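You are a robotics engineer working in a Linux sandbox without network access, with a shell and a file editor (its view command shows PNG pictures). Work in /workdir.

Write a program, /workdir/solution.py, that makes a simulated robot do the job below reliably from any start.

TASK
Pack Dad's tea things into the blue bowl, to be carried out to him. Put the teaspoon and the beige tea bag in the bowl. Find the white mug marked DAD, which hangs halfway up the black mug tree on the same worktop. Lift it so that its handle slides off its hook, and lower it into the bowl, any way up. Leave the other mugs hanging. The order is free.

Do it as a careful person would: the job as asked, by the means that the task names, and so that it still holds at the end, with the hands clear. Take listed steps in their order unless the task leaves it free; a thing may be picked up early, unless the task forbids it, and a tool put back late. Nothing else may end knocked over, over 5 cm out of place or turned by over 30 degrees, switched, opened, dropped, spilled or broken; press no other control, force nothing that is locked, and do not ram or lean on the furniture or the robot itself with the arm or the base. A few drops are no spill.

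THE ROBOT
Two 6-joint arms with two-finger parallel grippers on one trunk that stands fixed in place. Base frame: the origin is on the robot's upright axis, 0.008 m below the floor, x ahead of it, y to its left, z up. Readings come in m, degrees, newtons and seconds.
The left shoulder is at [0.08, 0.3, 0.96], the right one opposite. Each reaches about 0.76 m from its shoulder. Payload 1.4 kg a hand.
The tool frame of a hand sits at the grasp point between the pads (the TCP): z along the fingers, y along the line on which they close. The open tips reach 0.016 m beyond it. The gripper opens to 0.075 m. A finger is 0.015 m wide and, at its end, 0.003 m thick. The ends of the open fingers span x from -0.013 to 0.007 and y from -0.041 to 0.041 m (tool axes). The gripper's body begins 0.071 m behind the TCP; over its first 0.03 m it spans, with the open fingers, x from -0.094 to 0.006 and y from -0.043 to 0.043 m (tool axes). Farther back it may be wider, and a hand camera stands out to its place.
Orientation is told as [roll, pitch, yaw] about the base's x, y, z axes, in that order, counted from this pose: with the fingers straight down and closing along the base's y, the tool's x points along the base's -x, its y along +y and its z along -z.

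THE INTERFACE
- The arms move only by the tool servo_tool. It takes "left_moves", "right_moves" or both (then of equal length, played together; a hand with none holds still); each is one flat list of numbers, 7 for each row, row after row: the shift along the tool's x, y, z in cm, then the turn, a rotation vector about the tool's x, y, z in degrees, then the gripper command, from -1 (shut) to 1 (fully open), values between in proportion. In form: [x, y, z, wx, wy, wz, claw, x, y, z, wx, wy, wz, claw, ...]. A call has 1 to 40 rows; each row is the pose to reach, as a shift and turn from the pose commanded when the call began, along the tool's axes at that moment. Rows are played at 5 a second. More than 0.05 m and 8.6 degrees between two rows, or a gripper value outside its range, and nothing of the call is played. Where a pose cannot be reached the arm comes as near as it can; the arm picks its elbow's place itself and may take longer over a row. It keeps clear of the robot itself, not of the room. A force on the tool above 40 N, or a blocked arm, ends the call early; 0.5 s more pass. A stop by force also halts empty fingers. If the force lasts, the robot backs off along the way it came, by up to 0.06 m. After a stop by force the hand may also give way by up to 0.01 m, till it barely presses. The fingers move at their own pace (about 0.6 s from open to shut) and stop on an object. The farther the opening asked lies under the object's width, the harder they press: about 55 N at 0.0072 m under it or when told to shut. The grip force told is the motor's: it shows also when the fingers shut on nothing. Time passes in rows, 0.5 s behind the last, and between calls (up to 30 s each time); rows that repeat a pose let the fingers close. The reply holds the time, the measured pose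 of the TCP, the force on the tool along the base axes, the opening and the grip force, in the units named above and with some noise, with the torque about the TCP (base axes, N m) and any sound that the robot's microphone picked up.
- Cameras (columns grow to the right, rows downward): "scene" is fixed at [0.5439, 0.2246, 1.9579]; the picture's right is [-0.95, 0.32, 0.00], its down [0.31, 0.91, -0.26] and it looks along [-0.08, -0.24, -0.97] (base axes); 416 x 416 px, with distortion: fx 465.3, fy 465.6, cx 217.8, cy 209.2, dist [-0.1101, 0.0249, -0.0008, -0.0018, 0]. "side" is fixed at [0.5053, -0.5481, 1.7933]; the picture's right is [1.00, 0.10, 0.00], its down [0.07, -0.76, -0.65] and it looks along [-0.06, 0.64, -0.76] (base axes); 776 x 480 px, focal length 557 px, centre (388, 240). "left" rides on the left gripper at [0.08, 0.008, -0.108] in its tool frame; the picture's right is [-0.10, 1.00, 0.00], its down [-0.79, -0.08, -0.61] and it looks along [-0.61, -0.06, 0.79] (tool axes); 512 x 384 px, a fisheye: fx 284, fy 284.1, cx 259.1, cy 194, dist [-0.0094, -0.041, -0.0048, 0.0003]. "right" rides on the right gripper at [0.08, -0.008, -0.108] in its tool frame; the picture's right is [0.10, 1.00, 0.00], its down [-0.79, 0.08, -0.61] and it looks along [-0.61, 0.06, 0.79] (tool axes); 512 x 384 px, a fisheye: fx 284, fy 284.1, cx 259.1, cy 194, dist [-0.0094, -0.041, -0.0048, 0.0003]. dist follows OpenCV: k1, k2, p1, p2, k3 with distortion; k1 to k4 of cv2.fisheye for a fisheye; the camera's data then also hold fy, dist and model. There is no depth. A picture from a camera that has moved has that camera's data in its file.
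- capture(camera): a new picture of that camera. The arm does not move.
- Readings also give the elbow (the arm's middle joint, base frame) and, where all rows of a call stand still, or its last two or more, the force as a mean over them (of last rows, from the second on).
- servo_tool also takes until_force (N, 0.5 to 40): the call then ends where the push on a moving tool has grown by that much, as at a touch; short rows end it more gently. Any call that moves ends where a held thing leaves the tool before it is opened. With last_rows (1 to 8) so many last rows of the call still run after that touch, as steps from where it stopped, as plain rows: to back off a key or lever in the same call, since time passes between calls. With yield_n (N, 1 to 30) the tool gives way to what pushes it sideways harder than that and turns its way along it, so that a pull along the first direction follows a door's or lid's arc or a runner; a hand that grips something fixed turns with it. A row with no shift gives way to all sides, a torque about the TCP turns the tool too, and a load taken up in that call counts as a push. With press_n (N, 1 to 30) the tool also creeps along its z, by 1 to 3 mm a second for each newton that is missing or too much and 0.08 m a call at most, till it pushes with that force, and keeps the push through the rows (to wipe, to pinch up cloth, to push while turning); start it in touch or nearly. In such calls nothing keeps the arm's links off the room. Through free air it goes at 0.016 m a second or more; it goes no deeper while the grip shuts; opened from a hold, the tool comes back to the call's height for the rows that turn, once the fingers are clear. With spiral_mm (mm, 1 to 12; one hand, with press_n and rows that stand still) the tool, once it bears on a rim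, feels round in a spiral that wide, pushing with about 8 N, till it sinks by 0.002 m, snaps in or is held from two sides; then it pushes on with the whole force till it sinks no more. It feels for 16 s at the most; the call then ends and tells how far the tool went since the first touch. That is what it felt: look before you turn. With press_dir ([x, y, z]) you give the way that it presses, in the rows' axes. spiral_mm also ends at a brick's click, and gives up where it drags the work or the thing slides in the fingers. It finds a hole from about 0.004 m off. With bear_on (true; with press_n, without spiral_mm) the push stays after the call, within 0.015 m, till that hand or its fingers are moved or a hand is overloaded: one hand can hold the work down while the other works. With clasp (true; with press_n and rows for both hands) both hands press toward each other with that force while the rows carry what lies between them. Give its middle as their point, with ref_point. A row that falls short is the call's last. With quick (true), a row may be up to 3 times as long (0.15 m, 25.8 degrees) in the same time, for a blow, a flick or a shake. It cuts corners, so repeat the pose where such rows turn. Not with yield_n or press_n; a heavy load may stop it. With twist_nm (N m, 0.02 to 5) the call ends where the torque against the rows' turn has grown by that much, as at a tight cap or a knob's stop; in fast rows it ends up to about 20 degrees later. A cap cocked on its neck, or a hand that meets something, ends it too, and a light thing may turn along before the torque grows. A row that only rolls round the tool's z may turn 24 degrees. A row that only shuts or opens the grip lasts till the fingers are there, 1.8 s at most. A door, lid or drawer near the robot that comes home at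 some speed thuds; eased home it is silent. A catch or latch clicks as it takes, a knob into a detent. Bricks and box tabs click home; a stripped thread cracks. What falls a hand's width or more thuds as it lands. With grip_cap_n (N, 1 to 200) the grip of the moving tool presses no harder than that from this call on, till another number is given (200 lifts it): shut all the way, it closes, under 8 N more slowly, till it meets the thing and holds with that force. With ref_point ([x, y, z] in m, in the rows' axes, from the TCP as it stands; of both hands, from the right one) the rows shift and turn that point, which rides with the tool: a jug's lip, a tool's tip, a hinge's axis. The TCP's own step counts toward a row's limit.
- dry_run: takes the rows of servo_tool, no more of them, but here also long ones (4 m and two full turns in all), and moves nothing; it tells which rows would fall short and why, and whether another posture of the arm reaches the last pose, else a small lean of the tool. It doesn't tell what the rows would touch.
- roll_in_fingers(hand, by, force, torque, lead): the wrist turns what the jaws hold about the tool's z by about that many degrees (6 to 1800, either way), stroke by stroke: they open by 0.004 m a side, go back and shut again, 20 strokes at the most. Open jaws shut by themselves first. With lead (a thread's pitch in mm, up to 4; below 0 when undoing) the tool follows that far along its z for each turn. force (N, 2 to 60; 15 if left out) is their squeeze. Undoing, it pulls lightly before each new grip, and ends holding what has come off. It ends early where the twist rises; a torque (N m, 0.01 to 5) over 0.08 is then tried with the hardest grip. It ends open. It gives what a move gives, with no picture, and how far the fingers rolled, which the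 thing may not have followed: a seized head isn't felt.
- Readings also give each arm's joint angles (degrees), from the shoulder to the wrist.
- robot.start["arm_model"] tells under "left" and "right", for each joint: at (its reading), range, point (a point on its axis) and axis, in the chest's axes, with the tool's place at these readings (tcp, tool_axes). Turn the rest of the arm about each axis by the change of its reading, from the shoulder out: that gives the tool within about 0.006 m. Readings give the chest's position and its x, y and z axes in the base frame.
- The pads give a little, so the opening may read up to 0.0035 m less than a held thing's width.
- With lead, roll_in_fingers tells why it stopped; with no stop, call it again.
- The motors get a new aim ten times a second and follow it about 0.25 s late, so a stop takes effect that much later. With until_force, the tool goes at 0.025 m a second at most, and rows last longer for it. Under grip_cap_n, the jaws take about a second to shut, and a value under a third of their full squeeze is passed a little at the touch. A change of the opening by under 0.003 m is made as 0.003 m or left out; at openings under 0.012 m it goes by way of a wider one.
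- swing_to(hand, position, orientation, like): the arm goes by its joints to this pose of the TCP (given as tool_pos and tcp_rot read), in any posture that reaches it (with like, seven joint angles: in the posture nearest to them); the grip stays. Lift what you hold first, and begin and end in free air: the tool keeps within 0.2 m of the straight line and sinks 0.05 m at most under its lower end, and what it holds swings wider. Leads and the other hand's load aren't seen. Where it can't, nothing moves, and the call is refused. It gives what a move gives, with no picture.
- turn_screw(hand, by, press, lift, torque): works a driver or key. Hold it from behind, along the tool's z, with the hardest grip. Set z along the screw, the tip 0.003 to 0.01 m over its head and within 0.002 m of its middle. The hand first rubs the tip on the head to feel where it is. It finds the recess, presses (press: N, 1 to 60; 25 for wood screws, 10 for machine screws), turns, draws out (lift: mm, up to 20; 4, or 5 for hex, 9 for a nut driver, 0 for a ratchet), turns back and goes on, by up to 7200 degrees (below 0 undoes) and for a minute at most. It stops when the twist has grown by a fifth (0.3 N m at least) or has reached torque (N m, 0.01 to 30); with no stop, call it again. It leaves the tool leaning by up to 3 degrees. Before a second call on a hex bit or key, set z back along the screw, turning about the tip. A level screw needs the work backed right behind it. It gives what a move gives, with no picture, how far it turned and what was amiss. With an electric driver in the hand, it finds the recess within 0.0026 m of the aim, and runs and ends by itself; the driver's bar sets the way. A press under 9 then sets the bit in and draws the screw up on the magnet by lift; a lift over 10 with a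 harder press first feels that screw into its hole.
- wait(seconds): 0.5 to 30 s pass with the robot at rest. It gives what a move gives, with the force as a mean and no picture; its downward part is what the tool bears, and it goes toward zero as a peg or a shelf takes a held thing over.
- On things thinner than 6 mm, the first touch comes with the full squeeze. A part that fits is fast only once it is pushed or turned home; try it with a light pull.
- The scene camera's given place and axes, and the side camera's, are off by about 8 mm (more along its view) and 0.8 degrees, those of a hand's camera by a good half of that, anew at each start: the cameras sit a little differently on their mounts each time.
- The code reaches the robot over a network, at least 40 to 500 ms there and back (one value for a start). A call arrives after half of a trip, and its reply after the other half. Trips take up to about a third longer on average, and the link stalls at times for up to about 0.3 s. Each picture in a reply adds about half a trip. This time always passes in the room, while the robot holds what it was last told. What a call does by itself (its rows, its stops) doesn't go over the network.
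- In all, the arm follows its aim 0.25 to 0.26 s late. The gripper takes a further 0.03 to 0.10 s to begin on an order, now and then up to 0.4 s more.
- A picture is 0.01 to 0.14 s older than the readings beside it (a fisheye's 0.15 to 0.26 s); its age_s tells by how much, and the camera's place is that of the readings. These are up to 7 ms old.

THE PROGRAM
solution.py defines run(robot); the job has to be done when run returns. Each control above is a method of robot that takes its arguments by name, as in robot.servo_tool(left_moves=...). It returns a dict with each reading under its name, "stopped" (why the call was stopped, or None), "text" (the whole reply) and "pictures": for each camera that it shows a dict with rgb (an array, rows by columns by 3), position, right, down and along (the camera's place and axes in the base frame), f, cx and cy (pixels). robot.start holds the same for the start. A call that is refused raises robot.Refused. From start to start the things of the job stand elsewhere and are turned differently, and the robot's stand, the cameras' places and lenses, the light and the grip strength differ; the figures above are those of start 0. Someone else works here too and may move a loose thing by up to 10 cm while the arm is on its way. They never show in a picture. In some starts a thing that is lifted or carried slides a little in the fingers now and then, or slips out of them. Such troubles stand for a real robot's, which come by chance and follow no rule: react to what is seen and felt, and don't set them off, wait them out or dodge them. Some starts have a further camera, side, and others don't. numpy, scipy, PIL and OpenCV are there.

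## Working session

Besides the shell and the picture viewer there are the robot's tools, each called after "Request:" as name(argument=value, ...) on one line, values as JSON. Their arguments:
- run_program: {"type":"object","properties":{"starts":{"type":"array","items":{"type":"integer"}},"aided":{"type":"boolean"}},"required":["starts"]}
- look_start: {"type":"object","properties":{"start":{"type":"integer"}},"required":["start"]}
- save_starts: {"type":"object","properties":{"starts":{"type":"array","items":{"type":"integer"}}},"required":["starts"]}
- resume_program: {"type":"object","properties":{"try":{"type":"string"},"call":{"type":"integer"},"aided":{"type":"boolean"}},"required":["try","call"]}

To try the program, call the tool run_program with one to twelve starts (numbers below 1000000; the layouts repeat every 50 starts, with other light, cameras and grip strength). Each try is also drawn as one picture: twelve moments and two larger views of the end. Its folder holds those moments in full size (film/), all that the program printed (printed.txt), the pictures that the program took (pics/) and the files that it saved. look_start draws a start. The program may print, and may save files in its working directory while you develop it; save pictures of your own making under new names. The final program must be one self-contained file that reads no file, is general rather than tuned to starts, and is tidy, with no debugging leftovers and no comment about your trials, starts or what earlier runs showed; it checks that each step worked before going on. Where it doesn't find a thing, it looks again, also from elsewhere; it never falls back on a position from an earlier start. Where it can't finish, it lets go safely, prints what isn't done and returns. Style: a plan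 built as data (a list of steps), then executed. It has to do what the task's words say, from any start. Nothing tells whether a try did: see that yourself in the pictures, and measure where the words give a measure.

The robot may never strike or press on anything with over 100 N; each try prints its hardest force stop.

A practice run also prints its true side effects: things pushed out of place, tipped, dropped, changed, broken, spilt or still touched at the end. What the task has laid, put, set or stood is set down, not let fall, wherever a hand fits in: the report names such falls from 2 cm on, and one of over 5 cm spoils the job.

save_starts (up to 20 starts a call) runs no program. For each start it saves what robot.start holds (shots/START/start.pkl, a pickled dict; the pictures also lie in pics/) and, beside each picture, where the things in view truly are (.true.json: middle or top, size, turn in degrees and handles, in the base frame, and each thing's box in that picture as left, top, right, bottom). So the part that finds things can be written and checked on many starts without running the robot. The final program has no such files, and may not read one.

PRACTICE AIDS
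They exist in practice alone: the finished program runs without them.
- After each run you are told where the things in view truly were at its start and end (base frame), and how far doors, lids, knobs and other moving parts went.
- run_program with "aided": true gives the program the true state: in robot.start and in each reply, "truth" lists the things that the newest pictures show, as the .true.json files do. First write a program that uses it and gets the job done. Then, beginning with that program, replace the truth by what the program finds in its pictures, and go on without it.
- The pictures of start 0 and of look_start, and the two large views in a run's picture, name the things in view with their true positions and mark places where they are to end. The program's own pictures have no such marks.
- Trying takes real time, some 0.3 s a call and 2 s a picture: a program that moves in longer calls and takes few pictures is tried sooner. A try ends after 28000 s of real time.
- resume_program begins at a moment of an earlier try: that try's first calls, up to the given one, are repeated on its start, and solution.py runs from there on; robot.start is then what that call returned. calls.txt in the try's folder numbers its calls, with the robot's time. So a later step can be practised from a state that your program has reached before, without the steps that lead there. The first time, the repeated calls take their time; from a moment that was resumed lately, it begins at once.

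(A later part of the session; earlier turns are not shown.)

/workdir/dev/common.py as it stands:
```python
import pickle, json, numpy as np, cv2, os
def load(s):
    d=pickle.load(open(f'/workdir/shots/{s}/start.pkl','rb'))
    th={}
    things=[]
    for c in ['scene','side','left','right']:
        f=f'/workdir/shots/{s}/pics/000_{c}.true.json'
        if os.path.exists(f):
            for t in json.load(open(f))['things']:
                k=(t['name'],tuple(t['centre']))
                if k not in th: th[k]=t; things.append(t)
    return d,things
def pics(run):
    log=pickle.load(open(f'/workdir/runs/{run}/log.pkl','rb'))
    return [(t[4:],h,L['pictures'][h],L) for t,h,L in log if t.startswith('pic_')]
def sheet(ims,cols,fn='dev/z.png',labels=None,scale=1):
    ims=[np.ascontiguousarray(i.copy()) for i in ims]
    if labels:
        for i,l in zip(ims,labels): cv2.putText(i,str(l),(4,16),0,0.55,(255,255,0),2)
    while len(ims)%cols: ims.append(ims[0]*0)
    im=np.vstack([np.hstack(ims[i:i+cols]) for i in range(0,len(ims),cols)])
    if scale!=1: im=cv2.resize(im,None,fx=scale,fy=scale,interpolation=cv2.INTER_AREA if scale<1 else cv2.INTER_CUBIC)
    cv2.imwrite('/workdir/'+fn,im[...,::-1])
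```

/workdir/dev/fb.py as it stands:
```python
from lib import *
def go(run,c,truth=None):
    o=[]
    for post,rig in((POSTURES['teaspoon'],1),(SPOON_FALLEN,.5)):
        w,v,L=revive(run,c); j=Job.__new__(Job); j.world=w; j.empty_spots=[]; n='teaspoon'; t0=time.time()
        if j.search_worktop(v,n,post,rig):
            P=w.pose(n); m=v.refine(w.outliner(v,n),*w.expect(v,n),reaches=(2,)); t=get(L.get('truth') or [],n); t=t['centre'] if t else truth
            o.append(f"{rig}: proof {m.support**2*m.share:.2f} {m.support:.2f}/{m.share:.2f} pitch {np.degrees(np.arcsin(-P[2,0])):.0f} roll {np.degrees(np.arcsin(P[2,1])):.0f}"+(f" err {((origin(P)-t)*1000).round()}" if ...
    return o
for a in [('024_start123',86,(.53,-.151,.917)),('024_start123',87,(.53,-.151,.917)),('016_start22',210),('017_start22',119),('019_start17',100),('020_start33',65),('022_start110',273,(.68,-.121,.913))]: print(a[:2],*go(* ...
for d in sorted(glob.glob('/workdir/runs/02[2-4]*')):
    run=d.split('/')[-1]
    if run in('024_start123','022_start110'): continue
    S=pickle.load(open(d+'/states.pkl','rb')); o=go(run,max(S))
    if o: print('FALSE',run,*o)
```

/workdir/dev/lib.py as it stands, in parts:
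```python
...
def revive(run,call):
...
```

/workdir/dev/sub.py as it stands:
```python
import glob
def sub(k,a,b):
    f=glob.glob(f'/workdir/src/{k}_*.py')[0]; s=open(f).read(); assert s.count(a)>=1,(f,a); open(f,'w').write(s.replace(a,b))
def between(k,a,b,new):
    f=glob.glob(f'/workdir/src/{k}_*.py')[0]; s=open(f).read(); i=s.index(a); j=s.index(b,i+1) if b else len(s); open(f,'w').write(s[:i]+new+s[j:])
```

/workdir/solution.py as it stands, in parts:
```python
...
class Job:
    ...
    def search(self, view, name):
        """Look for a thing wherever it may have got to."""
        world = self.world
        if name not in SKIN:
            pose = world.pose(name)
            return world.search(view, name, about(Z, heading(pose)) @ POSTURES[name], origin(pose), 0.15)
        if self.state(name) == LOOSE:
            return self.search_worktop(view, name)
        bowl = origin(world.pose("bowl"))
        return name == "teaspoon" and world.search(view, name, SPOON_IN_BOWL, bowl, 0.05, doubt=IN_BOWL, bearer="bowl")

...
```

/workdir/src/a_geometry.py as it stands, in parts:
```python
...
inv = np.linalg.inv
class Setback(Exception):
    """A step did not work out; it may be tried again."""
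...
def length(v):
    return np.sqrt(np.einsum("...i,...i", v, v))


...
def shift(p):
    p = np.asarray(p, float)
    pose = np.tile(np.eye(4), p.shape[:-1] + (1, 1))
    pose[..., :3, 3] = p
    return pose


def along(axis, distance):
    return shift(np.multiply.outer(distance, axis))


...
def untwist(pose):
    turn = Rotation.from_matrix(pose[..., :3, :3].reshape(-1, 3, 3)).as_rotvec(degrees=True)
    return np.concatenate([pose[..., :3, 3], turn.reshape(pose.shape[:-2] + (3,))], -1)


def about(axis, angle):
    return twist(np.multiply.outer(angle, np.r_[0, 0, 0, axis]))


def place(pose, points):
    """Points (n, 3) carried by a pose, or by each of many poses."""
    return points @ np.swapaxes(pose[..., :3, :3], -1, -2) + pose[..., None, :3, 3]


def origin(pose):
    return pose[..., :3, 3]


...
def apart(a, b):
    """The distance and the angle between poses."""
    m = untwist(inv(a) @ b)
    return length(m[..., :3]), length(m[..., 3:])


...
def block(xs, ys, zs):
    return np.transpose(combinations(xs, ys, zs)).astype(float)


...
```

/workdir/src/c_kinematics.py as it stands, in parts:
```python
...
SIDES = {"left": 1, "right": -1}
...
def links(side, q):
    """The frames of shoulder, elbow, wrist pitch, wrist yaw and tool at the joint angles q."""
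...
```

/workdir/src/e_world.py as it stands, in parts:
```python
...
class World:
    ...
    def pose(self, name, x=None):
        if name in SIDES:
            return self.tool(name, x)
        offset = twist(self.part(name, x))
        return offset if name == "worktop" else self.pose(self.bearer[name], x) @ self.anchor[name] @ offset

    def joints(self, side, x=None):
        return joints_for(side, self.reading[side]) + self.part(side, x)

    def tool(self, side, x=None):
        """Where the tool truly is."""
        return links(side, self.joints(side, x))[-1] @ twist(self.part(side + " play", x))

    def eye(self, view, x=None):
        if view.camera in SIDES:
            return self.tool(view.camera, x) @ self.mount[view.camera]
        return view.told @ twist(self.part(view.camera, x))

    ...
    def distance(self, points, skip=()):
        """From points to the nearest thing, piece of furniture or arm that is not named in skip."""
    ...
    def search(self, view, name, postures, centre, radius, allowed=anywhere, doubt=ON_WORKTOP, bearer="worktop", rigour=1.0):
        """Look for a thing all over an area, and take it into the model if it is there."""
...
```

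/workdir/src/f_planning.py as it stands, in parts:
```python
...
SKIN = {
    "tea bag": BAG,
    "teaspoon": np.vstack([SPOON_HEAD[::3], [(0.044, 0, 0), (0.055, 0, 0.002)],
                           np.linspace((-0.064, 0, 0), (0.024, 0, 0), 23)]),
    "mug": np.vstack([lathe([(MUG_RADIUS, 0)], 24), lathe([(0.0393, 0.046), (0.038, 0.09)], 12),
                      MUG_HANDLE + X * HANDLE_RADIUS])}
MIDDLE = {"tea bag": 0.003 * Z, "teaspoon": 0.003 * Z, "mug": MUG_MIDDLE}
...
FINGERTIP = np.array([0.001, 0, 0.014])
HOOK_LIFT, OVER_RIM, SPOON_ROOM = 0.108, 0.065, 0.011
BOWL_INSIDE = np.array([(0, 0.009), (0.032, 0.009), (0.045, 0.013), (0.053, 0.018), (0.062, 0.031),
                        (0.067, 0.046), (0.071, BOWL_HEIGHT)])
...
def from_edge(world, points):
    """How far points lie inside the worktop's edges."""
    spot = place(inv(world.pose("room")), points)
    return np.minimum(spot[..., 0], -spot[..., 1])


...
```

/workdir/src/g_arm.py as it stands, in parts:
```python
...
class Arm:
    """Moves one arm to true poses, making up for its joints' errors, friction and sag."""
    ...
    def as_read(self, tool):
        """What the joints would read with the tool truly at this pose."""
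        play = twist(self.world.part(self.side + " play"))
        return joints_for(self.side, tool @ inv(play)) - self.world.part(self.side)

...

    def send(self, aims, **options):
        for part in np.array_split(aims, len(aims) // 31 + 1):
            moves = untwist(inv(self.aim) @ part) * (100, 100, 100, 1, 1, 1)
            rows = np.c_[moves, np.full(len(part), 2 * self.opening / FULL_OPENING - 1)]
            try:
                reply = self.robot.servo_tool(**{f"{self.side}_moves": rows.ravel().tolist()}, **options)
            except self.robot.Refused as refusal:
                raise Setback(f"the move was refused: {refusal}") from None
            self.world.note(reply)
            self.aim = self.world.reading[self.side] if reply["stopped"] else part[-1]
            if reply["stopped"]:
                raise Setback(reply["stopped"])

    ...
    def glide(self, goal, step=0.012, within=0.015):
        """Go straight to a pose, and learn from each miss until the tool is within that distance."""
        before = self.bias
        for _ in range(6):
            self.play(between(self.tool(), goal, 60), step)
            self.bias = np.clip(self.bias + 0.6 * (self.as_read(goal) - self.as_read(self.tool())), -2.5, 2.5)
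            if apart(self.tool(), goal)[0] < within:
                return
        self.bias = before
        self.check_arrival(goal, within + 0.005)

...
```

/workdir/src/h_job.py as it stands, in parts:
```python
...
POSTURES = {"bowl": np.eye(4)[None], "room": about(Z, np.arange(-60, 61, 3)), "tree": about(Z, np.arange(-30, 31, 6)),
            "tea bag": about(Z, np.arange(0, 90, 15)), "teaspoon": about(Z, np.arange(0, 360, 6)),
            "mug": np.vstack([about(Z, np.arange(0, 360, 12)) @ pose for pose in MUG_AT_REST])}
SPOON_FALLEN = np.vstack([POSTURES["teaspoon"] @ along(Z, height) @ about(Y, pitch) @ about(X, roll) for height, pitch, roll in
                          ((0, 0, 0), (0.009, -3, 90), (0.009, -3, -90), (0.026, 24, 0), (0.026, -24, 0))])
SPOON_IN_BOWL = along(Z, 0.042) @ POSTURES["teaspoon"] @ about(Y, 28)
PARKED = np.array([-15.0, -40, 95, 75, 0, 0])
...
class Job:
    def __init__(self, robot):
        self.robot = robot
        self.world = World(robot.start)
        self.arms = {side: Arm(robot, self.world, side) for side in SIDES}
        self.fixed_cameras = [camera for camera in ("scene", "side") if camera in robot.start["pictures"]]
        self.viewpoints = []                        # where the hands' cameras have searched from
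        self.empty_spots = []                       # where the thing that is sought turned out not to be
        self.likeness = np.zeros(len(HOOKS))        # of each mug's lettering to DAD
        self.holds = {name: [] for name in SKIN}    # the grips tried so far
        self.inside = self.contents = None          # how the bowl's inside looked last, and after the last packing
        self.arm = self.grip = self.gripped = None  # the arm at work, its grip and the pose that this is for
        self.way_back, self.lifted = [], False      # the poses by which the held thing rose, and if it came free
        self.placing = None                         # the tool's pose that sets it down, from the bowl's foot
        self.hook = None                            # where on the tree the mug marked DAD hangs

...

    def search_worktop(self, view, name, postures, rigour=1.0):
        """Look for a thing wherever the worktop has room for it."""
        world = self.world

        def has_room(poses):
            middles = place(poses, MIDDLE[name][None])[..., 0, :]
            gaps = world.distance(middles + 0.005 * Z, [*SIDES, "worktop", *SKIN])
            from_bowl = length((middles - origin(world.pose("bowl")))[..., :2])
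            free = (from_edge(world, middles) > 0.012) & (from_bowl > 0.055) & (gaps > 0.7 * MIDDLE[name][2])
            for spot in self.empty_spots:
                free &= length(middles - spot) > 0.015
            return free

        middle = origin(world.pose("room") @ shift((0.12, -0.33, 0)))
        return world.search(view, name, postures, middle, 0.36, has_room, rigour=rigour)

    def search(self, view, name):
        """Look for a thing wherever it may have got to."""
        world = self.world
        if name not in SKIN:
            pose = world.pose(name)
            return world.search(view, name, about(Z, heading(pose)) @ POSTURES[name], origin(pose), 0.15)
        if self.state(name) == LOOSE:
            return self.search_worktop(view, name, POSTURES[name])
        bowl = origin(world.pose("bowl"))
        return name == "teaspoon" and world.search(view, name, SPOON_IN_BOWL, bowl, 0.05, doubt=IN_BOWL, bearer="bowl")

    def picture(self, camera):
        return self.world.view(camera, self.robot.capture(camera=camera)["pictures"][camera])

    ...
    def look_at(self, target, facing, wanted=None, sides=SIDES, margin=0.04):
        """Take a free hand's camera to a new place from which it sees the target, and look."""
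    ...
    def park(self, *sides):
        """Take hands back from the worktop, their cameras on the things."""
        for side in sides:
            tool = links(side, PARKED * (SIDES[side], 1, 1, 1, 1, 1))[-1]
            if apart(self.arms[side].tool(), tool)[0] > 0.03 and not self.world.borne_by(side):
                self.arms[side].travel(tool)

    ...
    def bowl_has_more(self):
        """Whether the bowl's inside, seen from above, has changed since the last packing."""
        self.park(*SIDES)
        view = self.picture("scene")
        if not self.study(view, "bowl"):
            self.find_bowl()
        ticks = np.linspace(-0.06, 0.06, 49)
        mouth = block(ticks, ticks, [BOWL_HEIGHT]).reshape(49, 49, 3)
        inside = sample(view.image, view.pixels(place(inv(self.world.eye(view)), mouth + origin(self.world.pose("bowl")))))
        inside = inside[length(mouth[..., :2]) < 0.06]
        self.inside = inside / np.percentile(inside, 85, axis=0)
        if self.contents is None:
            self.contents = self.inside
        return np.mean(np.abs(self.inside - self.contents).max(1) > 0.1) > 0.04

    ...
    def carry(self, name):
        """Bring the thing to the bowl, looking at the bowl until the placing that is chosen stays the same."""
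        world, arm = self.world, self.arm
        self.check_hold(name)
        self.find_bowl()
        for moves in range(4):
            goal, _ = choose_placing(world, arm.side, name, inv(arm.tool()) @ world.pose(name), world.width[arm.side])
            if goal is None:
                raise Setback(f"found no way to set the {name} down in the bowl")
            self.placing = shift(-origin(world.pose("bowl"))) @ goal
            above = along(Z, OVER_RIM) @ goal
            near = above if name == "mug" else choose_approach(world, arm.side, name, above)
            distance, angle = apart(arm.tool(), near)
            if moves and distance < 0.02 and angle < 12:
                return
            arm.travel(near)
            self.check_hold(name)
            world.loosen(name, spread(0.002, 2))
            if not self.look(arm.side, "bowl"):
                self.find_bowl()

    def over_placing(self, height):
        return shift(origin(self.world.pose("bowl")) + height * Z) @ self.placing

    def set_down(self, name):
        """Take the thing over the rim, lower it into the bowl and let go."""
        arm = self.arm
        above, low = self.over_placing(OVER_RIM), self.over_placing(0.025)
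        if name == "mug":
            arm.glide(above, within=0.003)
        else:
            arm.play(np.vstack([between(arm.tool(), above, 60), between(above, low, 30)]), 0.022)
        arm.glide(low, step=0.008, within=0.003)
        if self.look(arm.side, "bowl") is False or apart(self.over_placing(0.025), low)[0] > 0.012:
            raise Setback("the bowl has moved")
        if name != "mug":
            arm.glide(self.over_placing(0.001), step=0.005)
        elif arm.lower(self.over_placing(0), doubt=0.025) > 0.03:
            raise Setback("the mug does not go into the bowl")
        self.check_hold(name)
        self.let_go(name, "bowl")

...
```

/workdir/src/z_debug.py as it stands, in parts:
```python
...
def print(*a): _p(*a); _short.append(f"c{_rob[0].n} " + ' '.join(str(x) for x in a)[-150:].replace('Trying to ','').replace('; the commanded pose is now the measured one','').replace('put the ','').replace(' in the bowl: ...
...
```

View /workdir/dev/z.jpg

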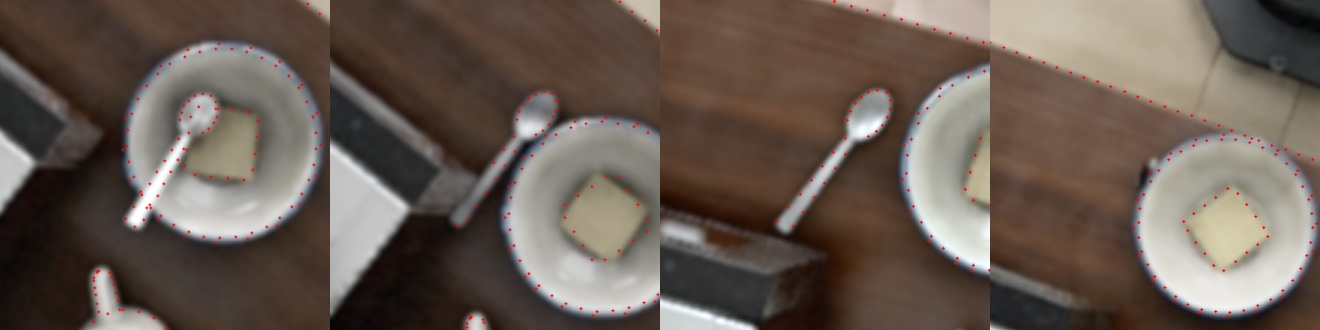

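```bash
cd /workdir/dev; python3 - <<'E'
from sub import *
between('h','SPOON_FALLEN = ','SPOON_IN_BOWL = ','''SPOON_FALLEN = np.vstack([POSTURES["teaspoon"],
                          *(POSTURES["teaspoon"] @ along(Z, 0.009) @ about(Y, -3) @ about(X, roll) for roll in (90, -90))])
''')
sub('h','''        self.empty_spots = []
        for spot in [*spots, *place(world.pose("room"), block([0.15], (-0.15, -0.45, -0.3, -0.05), [0]))]:
            if self.look_at(spot, Z, name):
                return
        raise Setback(f"the {name} is not to be seen")
''','''        doubted, self.empty_spots = self.empty_spots, []
        for spot in [*spots, *place(world.pose("room"), block([0.15], (-0.15, -0.45, -0.3, -0.05), [0]))]:
            if self.look_at(spot, Z, name):
                return
        self.empty_spots = doubted
        self.park(*SIDES)
        for camera in self.fixed_cameras:       # a spoon may stand on its edge or lie half hidden
            if name == "teaspoon" and self.search_worktop(self.picture(camera), name, SPOON_FALLEN, rigour=0.6):
                return
        raise Setback(f"the {name} is not to be seen")
''')
sub('h','.max(1) > 0.1) > 0.04','.max(1) > 0.1) > 0.13')
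sub('f','''HOOK_LIFT, OVER_RIM, SPOON_ROOM = 0.108, 0.065, 0.011
''','''HOOK_LIFT, SPOON_ROOM = 0.108, 0.011
OVER_RIM = {"tea bag": 0.065, "teaspoon": 0.078, "mug": 0.065}      # how far over its place a thing comes in
''')
sub('f','along(Z, OVER_RIM)','along(Z, OVER_RIM[name])')
sub('h','along(Z, OVER_RIM)','along(Z, OVER_RIM[name])')
sub('h','over_placing(OVER_RIM)','over_placing(OVER_RIM[name])')
sub('g','''    def send(self, aims''','''    def shortfall(self, goal):
        """The joints' turns that lead on to a near pose, kept small where the arm is almost straight."""
        weights = (1000, 1000, 1000, 4, 4, 4)
        tools = links(self.side, self.world.joints(self.side) + 0.01 * np.eye(7, 6, -1))[-1]
        slopes = untwist(inv(tools[0]) @ tools[1:]) * weights / 0.01
        return np.linalg.solve(slopes @ slopes.T + np.eye(6), slopes @ (untwist(inv(self.tool()) @ goal) * weights))

    def send(self, aims''')
sub('g','''0.6 * (self.as_read(goal) - self.as_read(self.tool()))''','''0.7 * self.shortfall(goal)''')
E
sed -i "s/,('016_start22',210),('017_start22',119),('019_start17',100),('020_start33',65)/,('020_start33',66)/; s/SPOON_FALLEN,.5/SPOON_FALLEN,.6/" fb.py; time python3 fb.py; python3 - <<'E'
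from lib import *
for run,c,h in(('024_start135',57,'left'),('024_start147',103,'left'),('024_start123',79,'right')):
    S=pickle.load(open(f'/workdir/runs/{run}/states.pkl','rb')); c=min(S,key=lambda k:abs(k-c))
    w,v,L=revive(run,c); a=Arm(None,w,h); print(w.joints(h).round())
    for d in np.eye(3)*.005:
        g=shift(d)@a.tool(); q=a.shortfall(g); T=links(h,w.joints(h)+q)[-1]; print('  ',q.round(1),((origin(T)-origin(a.tool()))*1000).round(1),apart(T,g)[1].round(2),'| exact',(a.as_read(g)-a.as_read(a.tool())).round(1))
E
```

```text
('024_start123', 86) 0.6: proof 0.43 0.73/0.81 pitch -1 roll 89 err [-30.   7.   1.]
('024_start123', 87)
('020_start33', 66)
('022_start110', 273) 0.6: proof 0.41 1.00/0.41 pitch -0 roll -0 err [ 53. 220.  -4.]
FALSE 022_start124 0.6: proof 0.41 1.00/0.41 pitch 0 roll 0 at [ 0.28 -0.08]
FALSE 022_start131 0.6: proof 0.44 1.00/0.44 pitch -0 roll -0 at [ 0.26 -0.14]
FALSE 022_start145 0.6: proof 0.37 1.00/0.37 pitch -0 roll 0 at [ 0.35 -0.05]
FALSE 023_start116 0.6: proof 0.44 1.00/0.44 pitch 0 roll -0 at [ 0.28 -0.09]
FALSE 023_start132 0.6: proof 0.39 1.00/0.39 pitch 0 roll 0 at [ 0.27 -0.21]
FALSE 024_start137 0.6: proof 0.41 1.00/0.41 pitch 0 roll -0 at [ 0.31 -0.06]
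FALSE 024_start146 0.6: proof 0.41 1.00/0.41 pitch -0 roll 0 at [ 0.29 -0.08]
FALSE 024_start148 0.6: proof 0.41 1.00/0.41 pitch -0 roll -0 at [ 0.23 -0.21]
[-43.  63.  13.  60.  -7.  -8.]
   [ 0.3  0.5 -0.6 -0.3  0.2  0.3] [ 3.9  1.  -0.5] 0.37 | exact [  0.4   6.3 -12.6   6.2   0.2   0.3]
   [ 0.4 -0.5  0.6  0.2  0.2  0.2] [0.9 4.  0.4] 0.36 | exact [ 0.4 -2.8  5.4 -2.7  0.3  0.3]
   [ 0.  -0.3 -0.3  0.4  0.   0. ] [-0.5  0.5  4.7] 0.22 | exact [ 0.   1.6 -4.4  2.8  0.   0. ]
[-18.  21.  51.  72.   3. -11.]
   [ 0.2  0.8 -1.  -0.   0.1  0.1] [ 4.4  0.1 -0.4] 0.19 | exact [ 0.2  1.3 -1.8  0.5  0.1  0.2]
   [ 0.6 -0.3  0.3  0.   0.3  0.5] [0.1 4.8 0.1] 0.08 | exact [ 0.7 -0.4  0.5 -0.1  0.4  0.6]
   [ 0.  -0.  -1.   0.8  0.  -0. ] [-0.5  0.1  4.4] 0.21 | exact [ 0.   0.4 -1.8  1.4  0.   0. ]
[ 32.  29.  48.  72.  18. -24.]
   [-0.3  0.7 -1.  -0.1 -0.1 -0.4] [ 4.4 -0.3 -0.4] 0.18 | exact [-0.4  1.2 -1.8  0.5 -0.2 -0.3]
   [ 0.5  0.5 -0.6  0.1  0.2  0.4] [-0.3  4.6 -0.3] 0.16 | exact [ 0.6  0.8 -1.3  0.6  0.3  0.5]
   [ 0.  -0.1 -0.8  0.7  0.  -0.1] [-0.4 -0.3  4.5] 0.2 | exact [ 0.   0.3 -1.7  1.3  0.   0. ]
real	1m13.435s
user	1m13.259s
sys	0m1.766s
```

```bash
cd /workdir/dev; python3 - <<'E'
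from sub import *
between('h','    def search_worktop(','    def search(self, view, name):','''    def search_worktop(self, view, name, lenient=False):
        """Look for a thing wherever the worktop has room; if lenient, for a spoon on edge or half hidden."""
        world = self.world
        postures, rigour, berth = (SPOON_FALLEN, 0.6, 0.14) if lenient else (POSTURES[name], 1.0, 0.0)

        def has_room(poses):
            middles = place(poses, MIDDLE[name][None])[..., 0, :]
            gaps = world.distance(middles + 0.005 * Z, [*SIDES, "worktop", *SKIN])
            free = (from_edge(world, middles) > 0.012) & (gaps > 0.7 * MIDDLE[name][2])
            for spot, radius in [(origin(world.pose("bowl")), 0.055), (origin(world.pose("tree")), berth),
                                 *product(self.empty_spots, [0.015])]:
                free &= length((middles - spot)[..., :2]) > radius
            return free

        middle = origin(world.pose("room") @ shift((0.12, -0.33, 0)))
        return world.search(view, name, postures, middle, 0.36, has_room, rigour=rigour)

''')
sub('h','self.search_worktop(view, name, POSTURES[name])','self.search_worktop(view, name)')
sub('h','''        for camera in self.fixed_cameras:       # a spoon may stand on its edge or lie half hidden
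            if name == "teaspoon" and self.search_worktop(self.picture(camera), name, SPOON_FALLEN, rigour=0.6):
''','''        for camera in self.fixed_cameras:
            if name == "teaspoon" and self.search_worktop(self.picture(camera), name, lenient=True):
''')
E
sed -i "s/for post,rig in((POSTURES\['teaspoon'\],1),(SPOON_FALLEN,.6))/for rig in (True,)/; s/search_worktop(v,n,post,rig)/search_worktop(v,n,rig)/" fb.py; python3 fb.py; cd ..; ./mk; ls dev/*.py | tr '\n' ' '; grep -n '^8[0-6] ' runs/024_start123/calls.txt | cut -c1-100
```

```text
('024_start123', 86) True: proof 0.43 0.73/0.81 pitch -1 roll 89 err [-30.   7.   1.]
('024_start123', 87)
('020_start33', 66)
('022_start110', 273)
dev/bag.py dev/base.py dev/common.py dev/droop.py dev/e1.py dev/e2.py dev/e3.py dev/e4.py dev/e5.py dev/e6.py dev/ends.py dev/ex1.py dev/ex2.py dev/ex3.py dev/fa.py dev/fb.py dev/fb2.py dev/fin.py dev/fr.py dev/fr2.py dev/fs.py dev/hinge.py dev/hs.py dev/k1.py dev/k2.py dev/k3.py dev/k4.py dev/lg.py dev/lib.py dev/mc.py dev/mc2.py dev/mugs.py dev/mugs2.py dev/mugs3.py dev/ov.py dev/sg.py dev/sub.py dev/t1.py dev/t2.py dev/t3.py dev/t4.py dev/t5.py dev/t6.py dev/t7.py dev/t8.py dev/u1.py dev/u10.py dev/u11.py dev/u12.py dev/u14.py dev/u15.py dev/u16.py dev/u17.py dev/u18.py dev/u2.py dev/u3.py dev/u4.py dev/u5.py dev/u6.py dev/u7.py dev/u8.py dev/u9.py dev/vis0.py 80:80 164.7 s servo_tool
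81:81 167.1 s servo_tool
82:82 168.8 s servo_tool
83:83 170.8 s servo_tool
84:84 173.4 s servo_tool
85:85 178.6 s servo_tool
86:86 178.9 s capture
```

```bash
cd /workdir && cat mk && ls && wc -l src/* && ls tries 2>/dev/null | tail -5
```

```text
#!/bin/bash
cd /workdir; if [ "$1" = final ]; then cat src/[a-y]_*.py > solution.py; else cat src/[a-z]_*.py > solution.py; fi; python3 -m py_compile solution.py && rm -rf __pycache__
dev
mk
pics
runs
shots
solution.py
src
start0
  128 src/a_geometry.py
  168 src/b_shapes.py
   75 src/c_kinematics.py
  143 src/d_vision.py
  250 src/e_world.py
  286 src/f_planning.py
  130 src/g_arm.py
  441 src/h_job.py
   89 src/z_debug.py
 1710 total
```

```bash
cd /workdir && cat src/h_job.py
```

```text
# ----------------------------------------------------------------------------------- the job

LOOSE, HELD, PACKED = "loose", "held", "packed"
PUSH = {"tea bag": 0.004, "teaspoon": 0.011}
WEIGHT = {"tea bag": 0.0, "teaspoon": 0.0, "mug": 3.0}
GRIP_FORCE = {"tea bag": 6, "teaspoon": 30, "mug": 200}
HELD_WIDTH = {"tea bag": (0.03, 0.062), "teaspoon": (0.0025, 0.043), "mug": (0.004, 0.022)}
MUG_AT_REST = [np.eye(4), along(Z, MUG_HEIGHT) @ about(X, 180),
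               *(along(Z, 0.0393) @ about(X, 88.4) @ about(Z, roll) @ shift(-MUG_MIDDLE) for roll in (-29, -151))]
POSTURES = {"bowl": np.eye(4)[None], "room": about(Z, np.arange(-60, 61, 3)), "tree": about(Z, np.arange(-30, 31, 6)),
            "tea bag": about(Z, np.arange(0, 90, 15)), "teaspoon": about(Z, np.arange(0, 360, 6)),
            "mug": np.vstack([about(Z, np.arange(0, 360, 12)) @ pose for pose in MUG_AT_REST])}
SPOON_FALLEN = np.vstack([POSTURES["teaspoon"],
                          *(POSTURES["teaspoon"] @ along(Z, 0.009) @ about(Y, -3) @ about(X, roll) for roll in (90, -90))])
SPOON_IN_BOWL = along(Z, 0.042) @ POSTURES["teaspoon"] @ about(Y, 28)
PARKED = np.array([-15.0, -40, 95, 75, 0, 0])
LETTERING = np.array([0, MUG_RADIUS, 0.043])


def strokes(image):
    """What is left of a picture without its broad shading."""
    return image - cv2.GaussianBlur(image, (0, 0), 5, sigmaY=0.1)


def likeness_to_dad(world, view, mug):
    """How well the side of a mug, unrolled, matches the word DAD; 0 where it cannot be read."""
    around, up = np.meshgrid(np.radians(np.arange(122, 58, -0.75)), np.arange(0.03, 0.057, 0.0005))
    points = place(mug, np.stack([0.0393 * np.cos(around), 0.0393 * np.sin(around), up], -1))
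    eye = world.eye(view)
    probes = points[13:42:14, 18:67:12].reshape(-1, 3) + 0.003 * mug[:3, 1]
    ray = origin(eye) - probes.mean(0)
    pixel = length(ray) / view.focal[0]
    if (pixel > 0.0015 or unit(ray) @ mug[:3, 1] < 0.5 or not view.shows(place(inv(eye), probes)).all()
            or not world.in_sight(origin(eye), probes, [view.camera]).all()):
        return 0.0
    word = np.zeros((120, 300), np.uint8)
    cv2.putText(word, "DAD", (20, 95), cv2.FONT_HERSHEY_COMPLEX, 3, 255, 4)
    left, top, width, height = cv2.boundingRect(word)
    patch = strokes(sample(view.image.mean(2), view.pixels(place(inv(eye), points))))
    best = 0.0
    for span in range(46, 60, 2):
        letters = cv2.resize(word[top:top + height, left:left + width], (span, 27), interpolation=cv2.INTER_AREA)
        letters = strokes(cv2.GaussianBlur(np.pad(letters, 5).astype(np.float32), (0, 0), pixel / 0.0007))
        best = max(best, cv2.matchTemplate(-patch, letters, cv2.TM_CCOEFF_NORMED).max())
    return best


class Job:
    def __init__(self, robot):
        self.robot = robot
        self.world = World(robot.start)
        self.arms = {side: Arm(robot, self.world, side) for side in SIDES}
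        self.fixed_cameras = [camera for camera in ("scene", "side") if camera in robot.start["pictures"]]
        self.viewpoints = []                        # where the hands' cameras have searched from
        self.empty_spots = []                       # where the thing that is sought turned out not to be
        self.likeness = np.zeros(len(HOOKS))        # of each mug's lettering to DAD
        self.holds = {name: [] for name in SKIN}    # the grips tried so far
        self.inside = self.contents = None          # how the bowl's inside looked last, and after the last packing
        self.arm = self.grip = self.gripped = None  # the arm at work, its grip and the pose that this is for
        self.way_back, self.lifted = [], False      # the poses by which the held thing rose, and if it came free
        self.placing = None                         # the tool's pose that sets it down, from the bowl's foot
        self.hook = None                            # where on the tree the mug marked DAD hangs

    def state(self, name):
        bearer = self.world.bearer.get(name)
        return HELD if bearer in SIDES else PACKED if bearer == "bowl" else LOOSE

    # Looking

    def search_worktop(self, view, name, lenient=False):
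        """Look for a thing wherever the worktop has room; if lenient, for a spoon on edge or half hidden."""
        world = self.world
        postures, rigour, berth = (SPOON_FALLEN, 0.6, 0.14) if lenient else (POSTURES[name], 1.0, 0.0)

        def has_room(poses):
            middles = place(poses, MIDDLE[name][None])[..., 0, :]
            gaps = world.distance(middles + 0.005 * Z, [*SIDES, "worktop", *SKIN])
            free = (from_edge(world, middles) > 0.012) & (gaps > 0.7 * MIDDLE[name][2])
            for spot, radius in [(origin(world.pose("bowl")), 0.055), (origin(world.pose("tree")), berth),
                                 *product(self.empty_spots, [0.015])]:
                free &= length((middles - spot)[..., :2]) > radius
            return free

        middle = origin(world.pose("room") @ shift((0.12, -0.33, 0)))
        return world.search(view, name, postures, middle, 0.36, has_room, rigour=rigour)

    def search(self, view, name):
        """Look for a thing wherever it may have got to."""
        world = self.world
        if name not in SKIN:
            pose = world.pose(name)
            return world.search(view, name, about(Z, heading(pose)) @ POSTURES[name], origin(pose), 0.15)
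        if self.state(name) == LOOSE:
            return self.search_worktop(view, name)
        bowl = origin(world.pose("bowl"))
        return name == "teaspoon" and world.search(view, name, SPOON_IN_BOWL, bowl, 0.05, doubt=IN_BOWL, bearer="bowl")

    def picture(self, camera):
        return self.world.view(camera, self.robot.capture(camera=camera)["pictures"][camera])

    def study(self, view, wanted):
        """Bring the model up to date; tell whether the wanted thing shows (True), is gone (False) or neither."""
        world = self.world
        results = {name: world.track(view, name) for name in world.things
                   if name in world.bearer and (name != "tea bag" or self.state(name) == LOOSE)}
        if results["bowl"] is False or (wanted == "bowl" and not results["bowl"]):
            results["bowl"] = self.search(view, "bowl") or results["bowl"]
        if results["tree"] is False and view.camera == "scene":
            results["tree"] = self.search(view, "tree")
        if wanted in SKIN and self.state(wanted) != HELD and not results.get(wanted):
            results[wanted] = self.search(view, wanted) or results.get(wanted)
        if results["tree"] and self.hook is None:
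            for i in HALFWAY_HOOKS:
                self.likeness[i] = max(self.likeness[i], likeness_to_dad(world, view, world.pose("tree") @ HOOKS[i]))
        return results.get(wanted)

    def look(self, camera, wanted=None):
        return self.study(self.picture(camera), wanted)

    def look_at(self, target, facing, wanted=None, sides=SIDES, margin=0.04):
        """Take a free hand's camera to a new place from which it sees the target, and look."""
        free = [side for side in sides if not self.world.borne_by(side)]
        options = {side: choose_viewpoint(self.world, side, target, unit(facing), self.viewpoints, margin) for side in free}
        side = min(options, key=lambda s: options[s][1])
        if options[side][0] is None:
            return None
        self.arms[side].opening = FULL_OPENING
        self.viewpoints.append(origin(options[side][0] @ self.world.mount[side]))
        self.arms[side].travel(options[side][0])
        return self.look(side, wanted)

    def park(self, *sides):
        """Take hands back from the worktop, their cameras on the things."""
        for side in sides:
            tool = links(side, PARKED * (SIDES[side], 1, 1, 1, 1, 1))[-1]
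            if apart(self.arms[side].tool(), tool)[0] > 0.03 and not self.world.borne_by(side):
                self.arms[side].travel(tool)

    def find_bowl(self):
        if not (any(self.look(camera, "bowl") for camera in [*self.fixed_cameras, *SIDES])
                or self.look_at(origin(self.world.pose("bowl")), Z, "bowl")):
            raise Setback("the bowl is not to be seen")

    def bowl_has_more(self):
        """Whether the bowl's inside, seen from above, has changed since the last packing."""
        self.park(*SIDES)
        view = self.picture("scene")
        if not self.study(view, "bowl"):
            self.find_bowl()
        ticks = np.linspace(-0.06, 0.06, 49)
        mouth = block(ticks, ticks, [BOWL_HEIGHT]).reshape(49, 49, 3)
        inside = sample(view.image, view.pixels(place(inv(self.world.eye(view)), mouth + origin(self.world.pose("bowl")))))
        inside = inside[length(mouth[..., :2]) < 0.06]
        self.inside = inside / np.percentile(inside, 85, axis=0)
        if self.contents is None:
            self.contents = self.inside
        return np.mean(np.abs(self.inside - self.contents).max(1) > 0.1) > 0.13

    # Actions

    def find_worktop(self, _):
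        """Find the bowl, the worktop's corner and the mug tree from above."""
        world = self.world

        def around_bowl(poses):
            x, y = np.moveaxis(place(inv(poses), origin(world.pose("bowl"))[None])[..., 0, :2], -1, 0)
            return (x > 0.02) & (x < 0.3) & (y < -0.02) & (y > -0.5)

        for camera in self.fixed_cameras:
            view = self.picture(camera)
            if (world.search(view, "bowl", POSTURES["bowl"], 0.55 * X, 0.45)
                    and world.search(view, "room", POSTURES["room"], origin(world.pose("bowl")), 0.45, around_bowl)):
                nook = world.pose("room") @ shift((0.31, -0.13, 0))
                if not world.search(view, "tree", [about(Z, heading(nook))], origin(nook), 0.12):
                    world.put("tree", nook, spread((0.025, 0.035, 0.0004), (0.3, 0.3, 2)))
                for name in FLAT:
                    self.search(view, name)
                return
        raise Setback("the bowl and the worktop are not to be seen")

    def survey(self, _):
        """Look at the worktop with both hands, which also shows the errors of their joints."""
        room = self.world.pose("room")
        for side in SIDES:
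            self.park(side)
            self.look(side)
        seen = []
        for side in SIDES:
            seen.append(self.look_at(origin(room @ shift((0.16, -0.17, 0.08))), 0.5 * Z - room[:3, 0], "tree", [side], 0.07))
            self.park(side)
        if not any(seen):
            raise Setback("the mug tree is not to be seen")
        self.bowl_has_more()

    def read_mugs(self, name):
        """Read the mugs that hang halfway up the tree, and expect the one marked DAD on its hook."""
        world = self.world
        if self.hook is None:
            for hook in (*HALFWAY_HOOKS[:1] * 3, *HALFWAY_HOOKS[1:]):
                if self.likeness.max() < 0.55:
                    mug = world.pose("tree") @ HOOKS[hook]
                    self.look_at(place(mug, LETTERING)[0], mug[:3, 1])
            if self.likeness.max() < 0.46:
                raise Setback("no mug marked DAD is to be seen")
            self.hook = world.hooks.pop(self.likeness.argmax())
        if name not in world.bearer:
            doubt = spread(0.0015, (0.7, 0.7, 1.5)) * (25 if self.holds[name] else 1)
            world.put(name, world.pose("tree") @ self.hook, doubt, "tree")

    def locate(self, name):
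        """See the thing anew: first from above, then with the hands from ever other places."""
        world = self.world
        self.park(*SIDES)
        spots = [place(world.pose(name), MIDDLE[name])[0]] * 2 if name in world.bearer else []
        for camera in [*self.fixed_cameras, *SIDES]:
            seen = self.look(camera, name)
            if seen:
                return
            if seen is False and camera == "scene" and name in FLAT:
                self.empty_spots.append(spots[0])
                world.forget(name)
        if self.holds[name] and self.bowl_has_more():
            print(f"The {name} has fallen into the bowl")
            world.put(name, world.pose("bowl") @ along(Z, 0.015), spread(0.01, 15), "bowl")
            return
        doubted, self.empty_spots = self.empty_spots, []
        for spot in [*spots, *place(world.pose("room"), block([0.15], (-0.15, -0.45, -0.3, -0.05), [0]))]:
            if self.look_at(spot, Z, name):
                return
        self.empty_spots = doubted
        self.park(*SIDES)
        for camera in self.fixed_cameras:
            if name == "teaspoon" and self.search_worktop(self.picture(camera), name, lenient=True):
                return
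        raise Setback(f"the {name} is not to be seen")

    def aim_anew(self, name):
        """Look with the gripping hand, and carry the grip along with the thing."""
        if self.look(self.arm.side, name) is False:
            raise Setback(f"the {name} is no longer where it was")
        pose, grip = self.world.pose(name), self.grip
        distance, angle = apart(self.gripped, pose)
        change, self.gripped = pose @ inv(self.gripped), pose
        self.grip = grip._replace(at=change @ grip.at, hover=change @ grip.hover, way_out=change @ grip.way_out)
        cost = crowding(self.world, self.arm.side, self.grip.at[None], grip.opening, (name, "worktop"))
        if distance > 0.015 or angle > 8 or not np.isfinite(cost):
            raise Setback(f"the {name} lies otherwise than the grip was planned for")

    def reach(self, name):
        """Choose a grip and bring the open fingers round the thing, looking on the way."""
        side, self.grip = choose_grip(self.world, name, self.holds[name])
        self.gripped = self.world.pose(name)
        self.park(*SIDES.keys() - {side})
        arm = self.arm = self.arms[side]
        arm.opening = self.grip.opening
        arm.travel(self.grip.hover, stop_short=0.06)
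        self.aim_anew(name)
        arm.travel(self.grip.hover)
        self.aim_anew(name)
        if name == "mug":
            arm.glide(self.grip.at @ along(Z, -0.03), step=0.008, within=0.003)
            self.aim_anew(name)
            arm.glide(self.grip.at, step=0.006, within=0.002)
        else:
            arm.glide(along(Z, 0.012) @ self.grip.at, step=0.008, within=0.003)
            self.aim_anew(name)
            arm.lower(self.grip.at, doubt=0.005, push=PUSH[name])

    def still_holds(self, name):
        low, high = HELD_WIDTH[name]
        return low < self.world.width[self.arm.side] < high

    def check_hold(self, name):
        if not self.still_holds(name):
            raise Setback(f"the {name} is not in the fingers")

    def take(self, name):
        """Shut the fingers and lift the thing free."""
        world, arm = self.world, self.arm
        self.holds[name].append(self.grip.hold)
        arm.jaws(0, GRIP_FORCE[name])
        self.check_hold(name)
        pose = arm.tool() @ self.grip.hold
        skew = apart(self.gripped, pose)[1]     # which the jaws may not have taken out
        world.put(name, pose, spread((0.003, 0.003 + skew / 2500, 0.003), (3, 3, 3 + skew / 2)), arm.side)
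        self.way_back, self.lifted = [self.grip.at], False
        arm.weight_at = place(self.grip.hold, MIDDLE[name])[0]
        arm.bear(WEIGHT[name])
        for pose in self.grip.way_out:
            arm.glide(pose, within=0.005)
            self.check_hold(name)
            if name == "mug" and self.look(arm.side, "tree") is False:
                raise Setback("the mug tree has moved")
            if name == "teaspoon" and self.look(arm.side, name) is False and len(self.holds[name]) < 4:
                raise Setback("the teaspoon has turned in the fingers")
            self.way_back = [*self.way_back, pose] if pose[2, 3] > self.grip.at[2, 3] + 0.01 else [pose]
        self.lifted = True

    def carry(self, name):
        """Bring the thing to the bowl, looking at the bowl until the placing that is chosen stays the same."""
        world, arm = self.world, self.arm
        self.check_hold(name)
        self.find_bowl()
        for moves in range(4):
            goal, _ = choose_placing(world, arm.side, name, inv(arm.tool()) @ world.pose(name), world.width[arm.side])
            if goal is None:
                raise Setback(f"found no way to set the {name} down in the bowl")
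            self.placing = shift(-origin(world.pose("bowl"))) @ goal
            above = along(Z, OVER_RIM[name]) @ goal
            near = above if name == "mug" else choose_approach(world, arm.side, name, above)
            distance, angle = apart(arm.tool(), near)
            if moves and distance < 0.02 and angle < 12:
                return
            arm.travel(near)
            self.check_hold(name)
            world.loosen(name, spread(0.002, 2))
            if not self.look(arm.side, "bowl"):
                self.find_bowl()

    def over_placing(self, height):
        return shift(origin(self.world.pose("bowl")) + height * Z) @ self.placing

    def set_down(self, name):
        """Take the thing over the rim, lower it into the bowl and let go."""
        arm = self.arm
        above, low = self.over_placing(OVER_RIM[name]), self.over_placing(0.025)
        if name == "mug":
            arm.glide(above, within=0.003)
        else:
            arm.play(np.vstack([between(arm.tool(), above, 60), between(above, low, 30)]), 0.022)
        arm.glide(low, step=0.008, within=0.003)
        if self.look(arm.side, "bowl") is False or apart(self.over_placing(0.025), low)[0] > 0.012:
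            raise Setback("the bowl has moved")
        if name != "mug":
            arm.glide(self.over_placing(0.001), step=0.005)
        elif arm.lower(self.over_placing(0), doubt=0.025) > 0.03:
            raise Setback("the mug does not go into the bowl")
        self.check_hold(name)
        self.let_go(name, "bowl")

    def let_go(self, name, bearer="worktop"):
        self.arm.bear(0.0)
        self.world.put(name, self.world.pose(name), spread(0.008, 10), bearer)
        self.arm.jaws(min(self.world.width[self.arm.side] + SLACK, FULL_OPENING), GRIP_FORCE[name])
        self.arm.glide(choose_retreat(self.world, self.arm.side, 0.07))

    def put_back(self, name):
        """Leave the held thing where it was taken."""
        arm = self.arm
        if self.lifted:
            arm.travel(self.way_back[-1])
        for pose in self.way_back[:0:-1]:
            arm.glide(pose, within=0.005)
        arm.glide(along(Z, 0.012) @ self.way_back[0], step=0.008)
        arm.lower(self.way_back[0], doubt=0.01)
        self.let_go(name)

    def lay_down(self, name):
        """Leave the held thing on whatever is under it."""
        height = place(self.world.pose(name), SKIN[name])[:, 2].min() - self.world.height()
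        self.arm.lower(along(Z, -height) @ self.arm.tool(), doubt=0.005)
        self.let_go(name)

    def confirm(self, name):
        """See from above that the thing has arrived."""
        if not self.bowl_has_more():
            self.world.forget(name)
            raise Setback(f"the {name} does not show in the bowl")
        self.contents = self.inside
        self.look("scene", name)

    def withdraw(self, _):
        """Take the hands clear, and see that nothing has come out of the bowl again."""
        self.park(*SIDES)
        view = self.picture("scene")
        for name in self.world.borne_by("bowl"):
            if self.search_worktop(view, name):
                print(f"Not done: the {name} lies outside the bowl again")

    def recover(self, name):
        """After a setback, find out what the hand holds and get it into free air."""
        world, arm = self.world, self.arm
        if arm is None:
            return
        if self.state(name) == HELD:
            arm.jaws(0, GRIP_FORCE[name])
            if not self.still_holds(name):
                world.forget(name)
                arm.weight = 0.0
            elif not self.lifted:
                self.put_back(name)
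            else:
                arm.glide(choose_retreat(world, arm.side, 0.05))
                return
        arm.jaws(arm.opening or self.grip.opening)
        if world.distance(origin(arm.tool())[None], SIDES)[0] < 0.06:
            arm.glide(choose_retreat(world, arm.side, 0.06))


# Each action of a step is done if the step's thing is in the state beside it.
Step = namedtuple("Step", "goal thing actions")
PACKING = [(LOOSE, Job.locate), (LOOSE, Job.reach), (LOOSE, Job.take),
           (HELD, Job.carry), (HELD, Job.set_down), (PACKED, Job.confirm)]
GIVING_UP = [(HELD, Job.put_back), (HELD, Job.lay_down), (HELD, Job.let_go)]
PLAN = [
    Step("find the bowl and the mug tree", None, [(LOOSE, Job.find_worktop), (LOOSE, Job.survey)]),
    Step("put the tea bag in the bowl", "tea bag", PACKING),
    Step("put the teaspoon in the bowl", "teaspoon", PACKING),
    Step("lower the mug marked DAD into the bowl", "mug", [(LOOSE, Job.read_mugs), *PACKING]),
    Step("take the hands clear", None, [(LOOSE, Job.withdraw)]),
]
ATTEMPTS = 10


def succeeds(job, step, actions):
    try:
        for state, action in actions:
            if job.state(step.thing) == state:
                action(job, step.thing)
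    except (Setback, np.linalg.LinAlgError) as setback:
        print(f"Trying to {step.goal}: {setback}")
        return False
    return True


def carry_out(job, step):
    job.arm, job.viewpoints, job.empty_spots = None, [], []
    for _ in range(ATTEMPTS):
        if succeeds(job, step, step.actions):
            return True
        succeeds(job, step, [(job.state(step.thing), Job.recover)])
    for action in GIVING_UP:
        succeeds(job, step, [action])
    return False


def run(robot):
    job = Job(robot)
    undone = [step for step in PLAN[1:] if not carry_out(job, step)] if carry_out(job, PLAN[0]) else PLAN
    for step in undone:
        print(f"Not done: {step.goal}")
```

```bash
cd /workdir && ./mk && tail -3 solution.py && ls runs | tail -5
```

```text
        ims = _ims + [np.zeros((384, 512, 3), 'uint8')] * (-len(_ims) % 12)
        for k in range(0, len(ims), 12): cv2.imwrite(f'ov{k//12}.jpg', np.vstack([np.hstack(ims[i:i + 4]) for i in range(k, k + 12, 4)])[..., ::-1])
        _print('\n'.join(_short + [' '.join(_info)]))
024_start143
024_start144
024_start146
024_start147
024_start148
```

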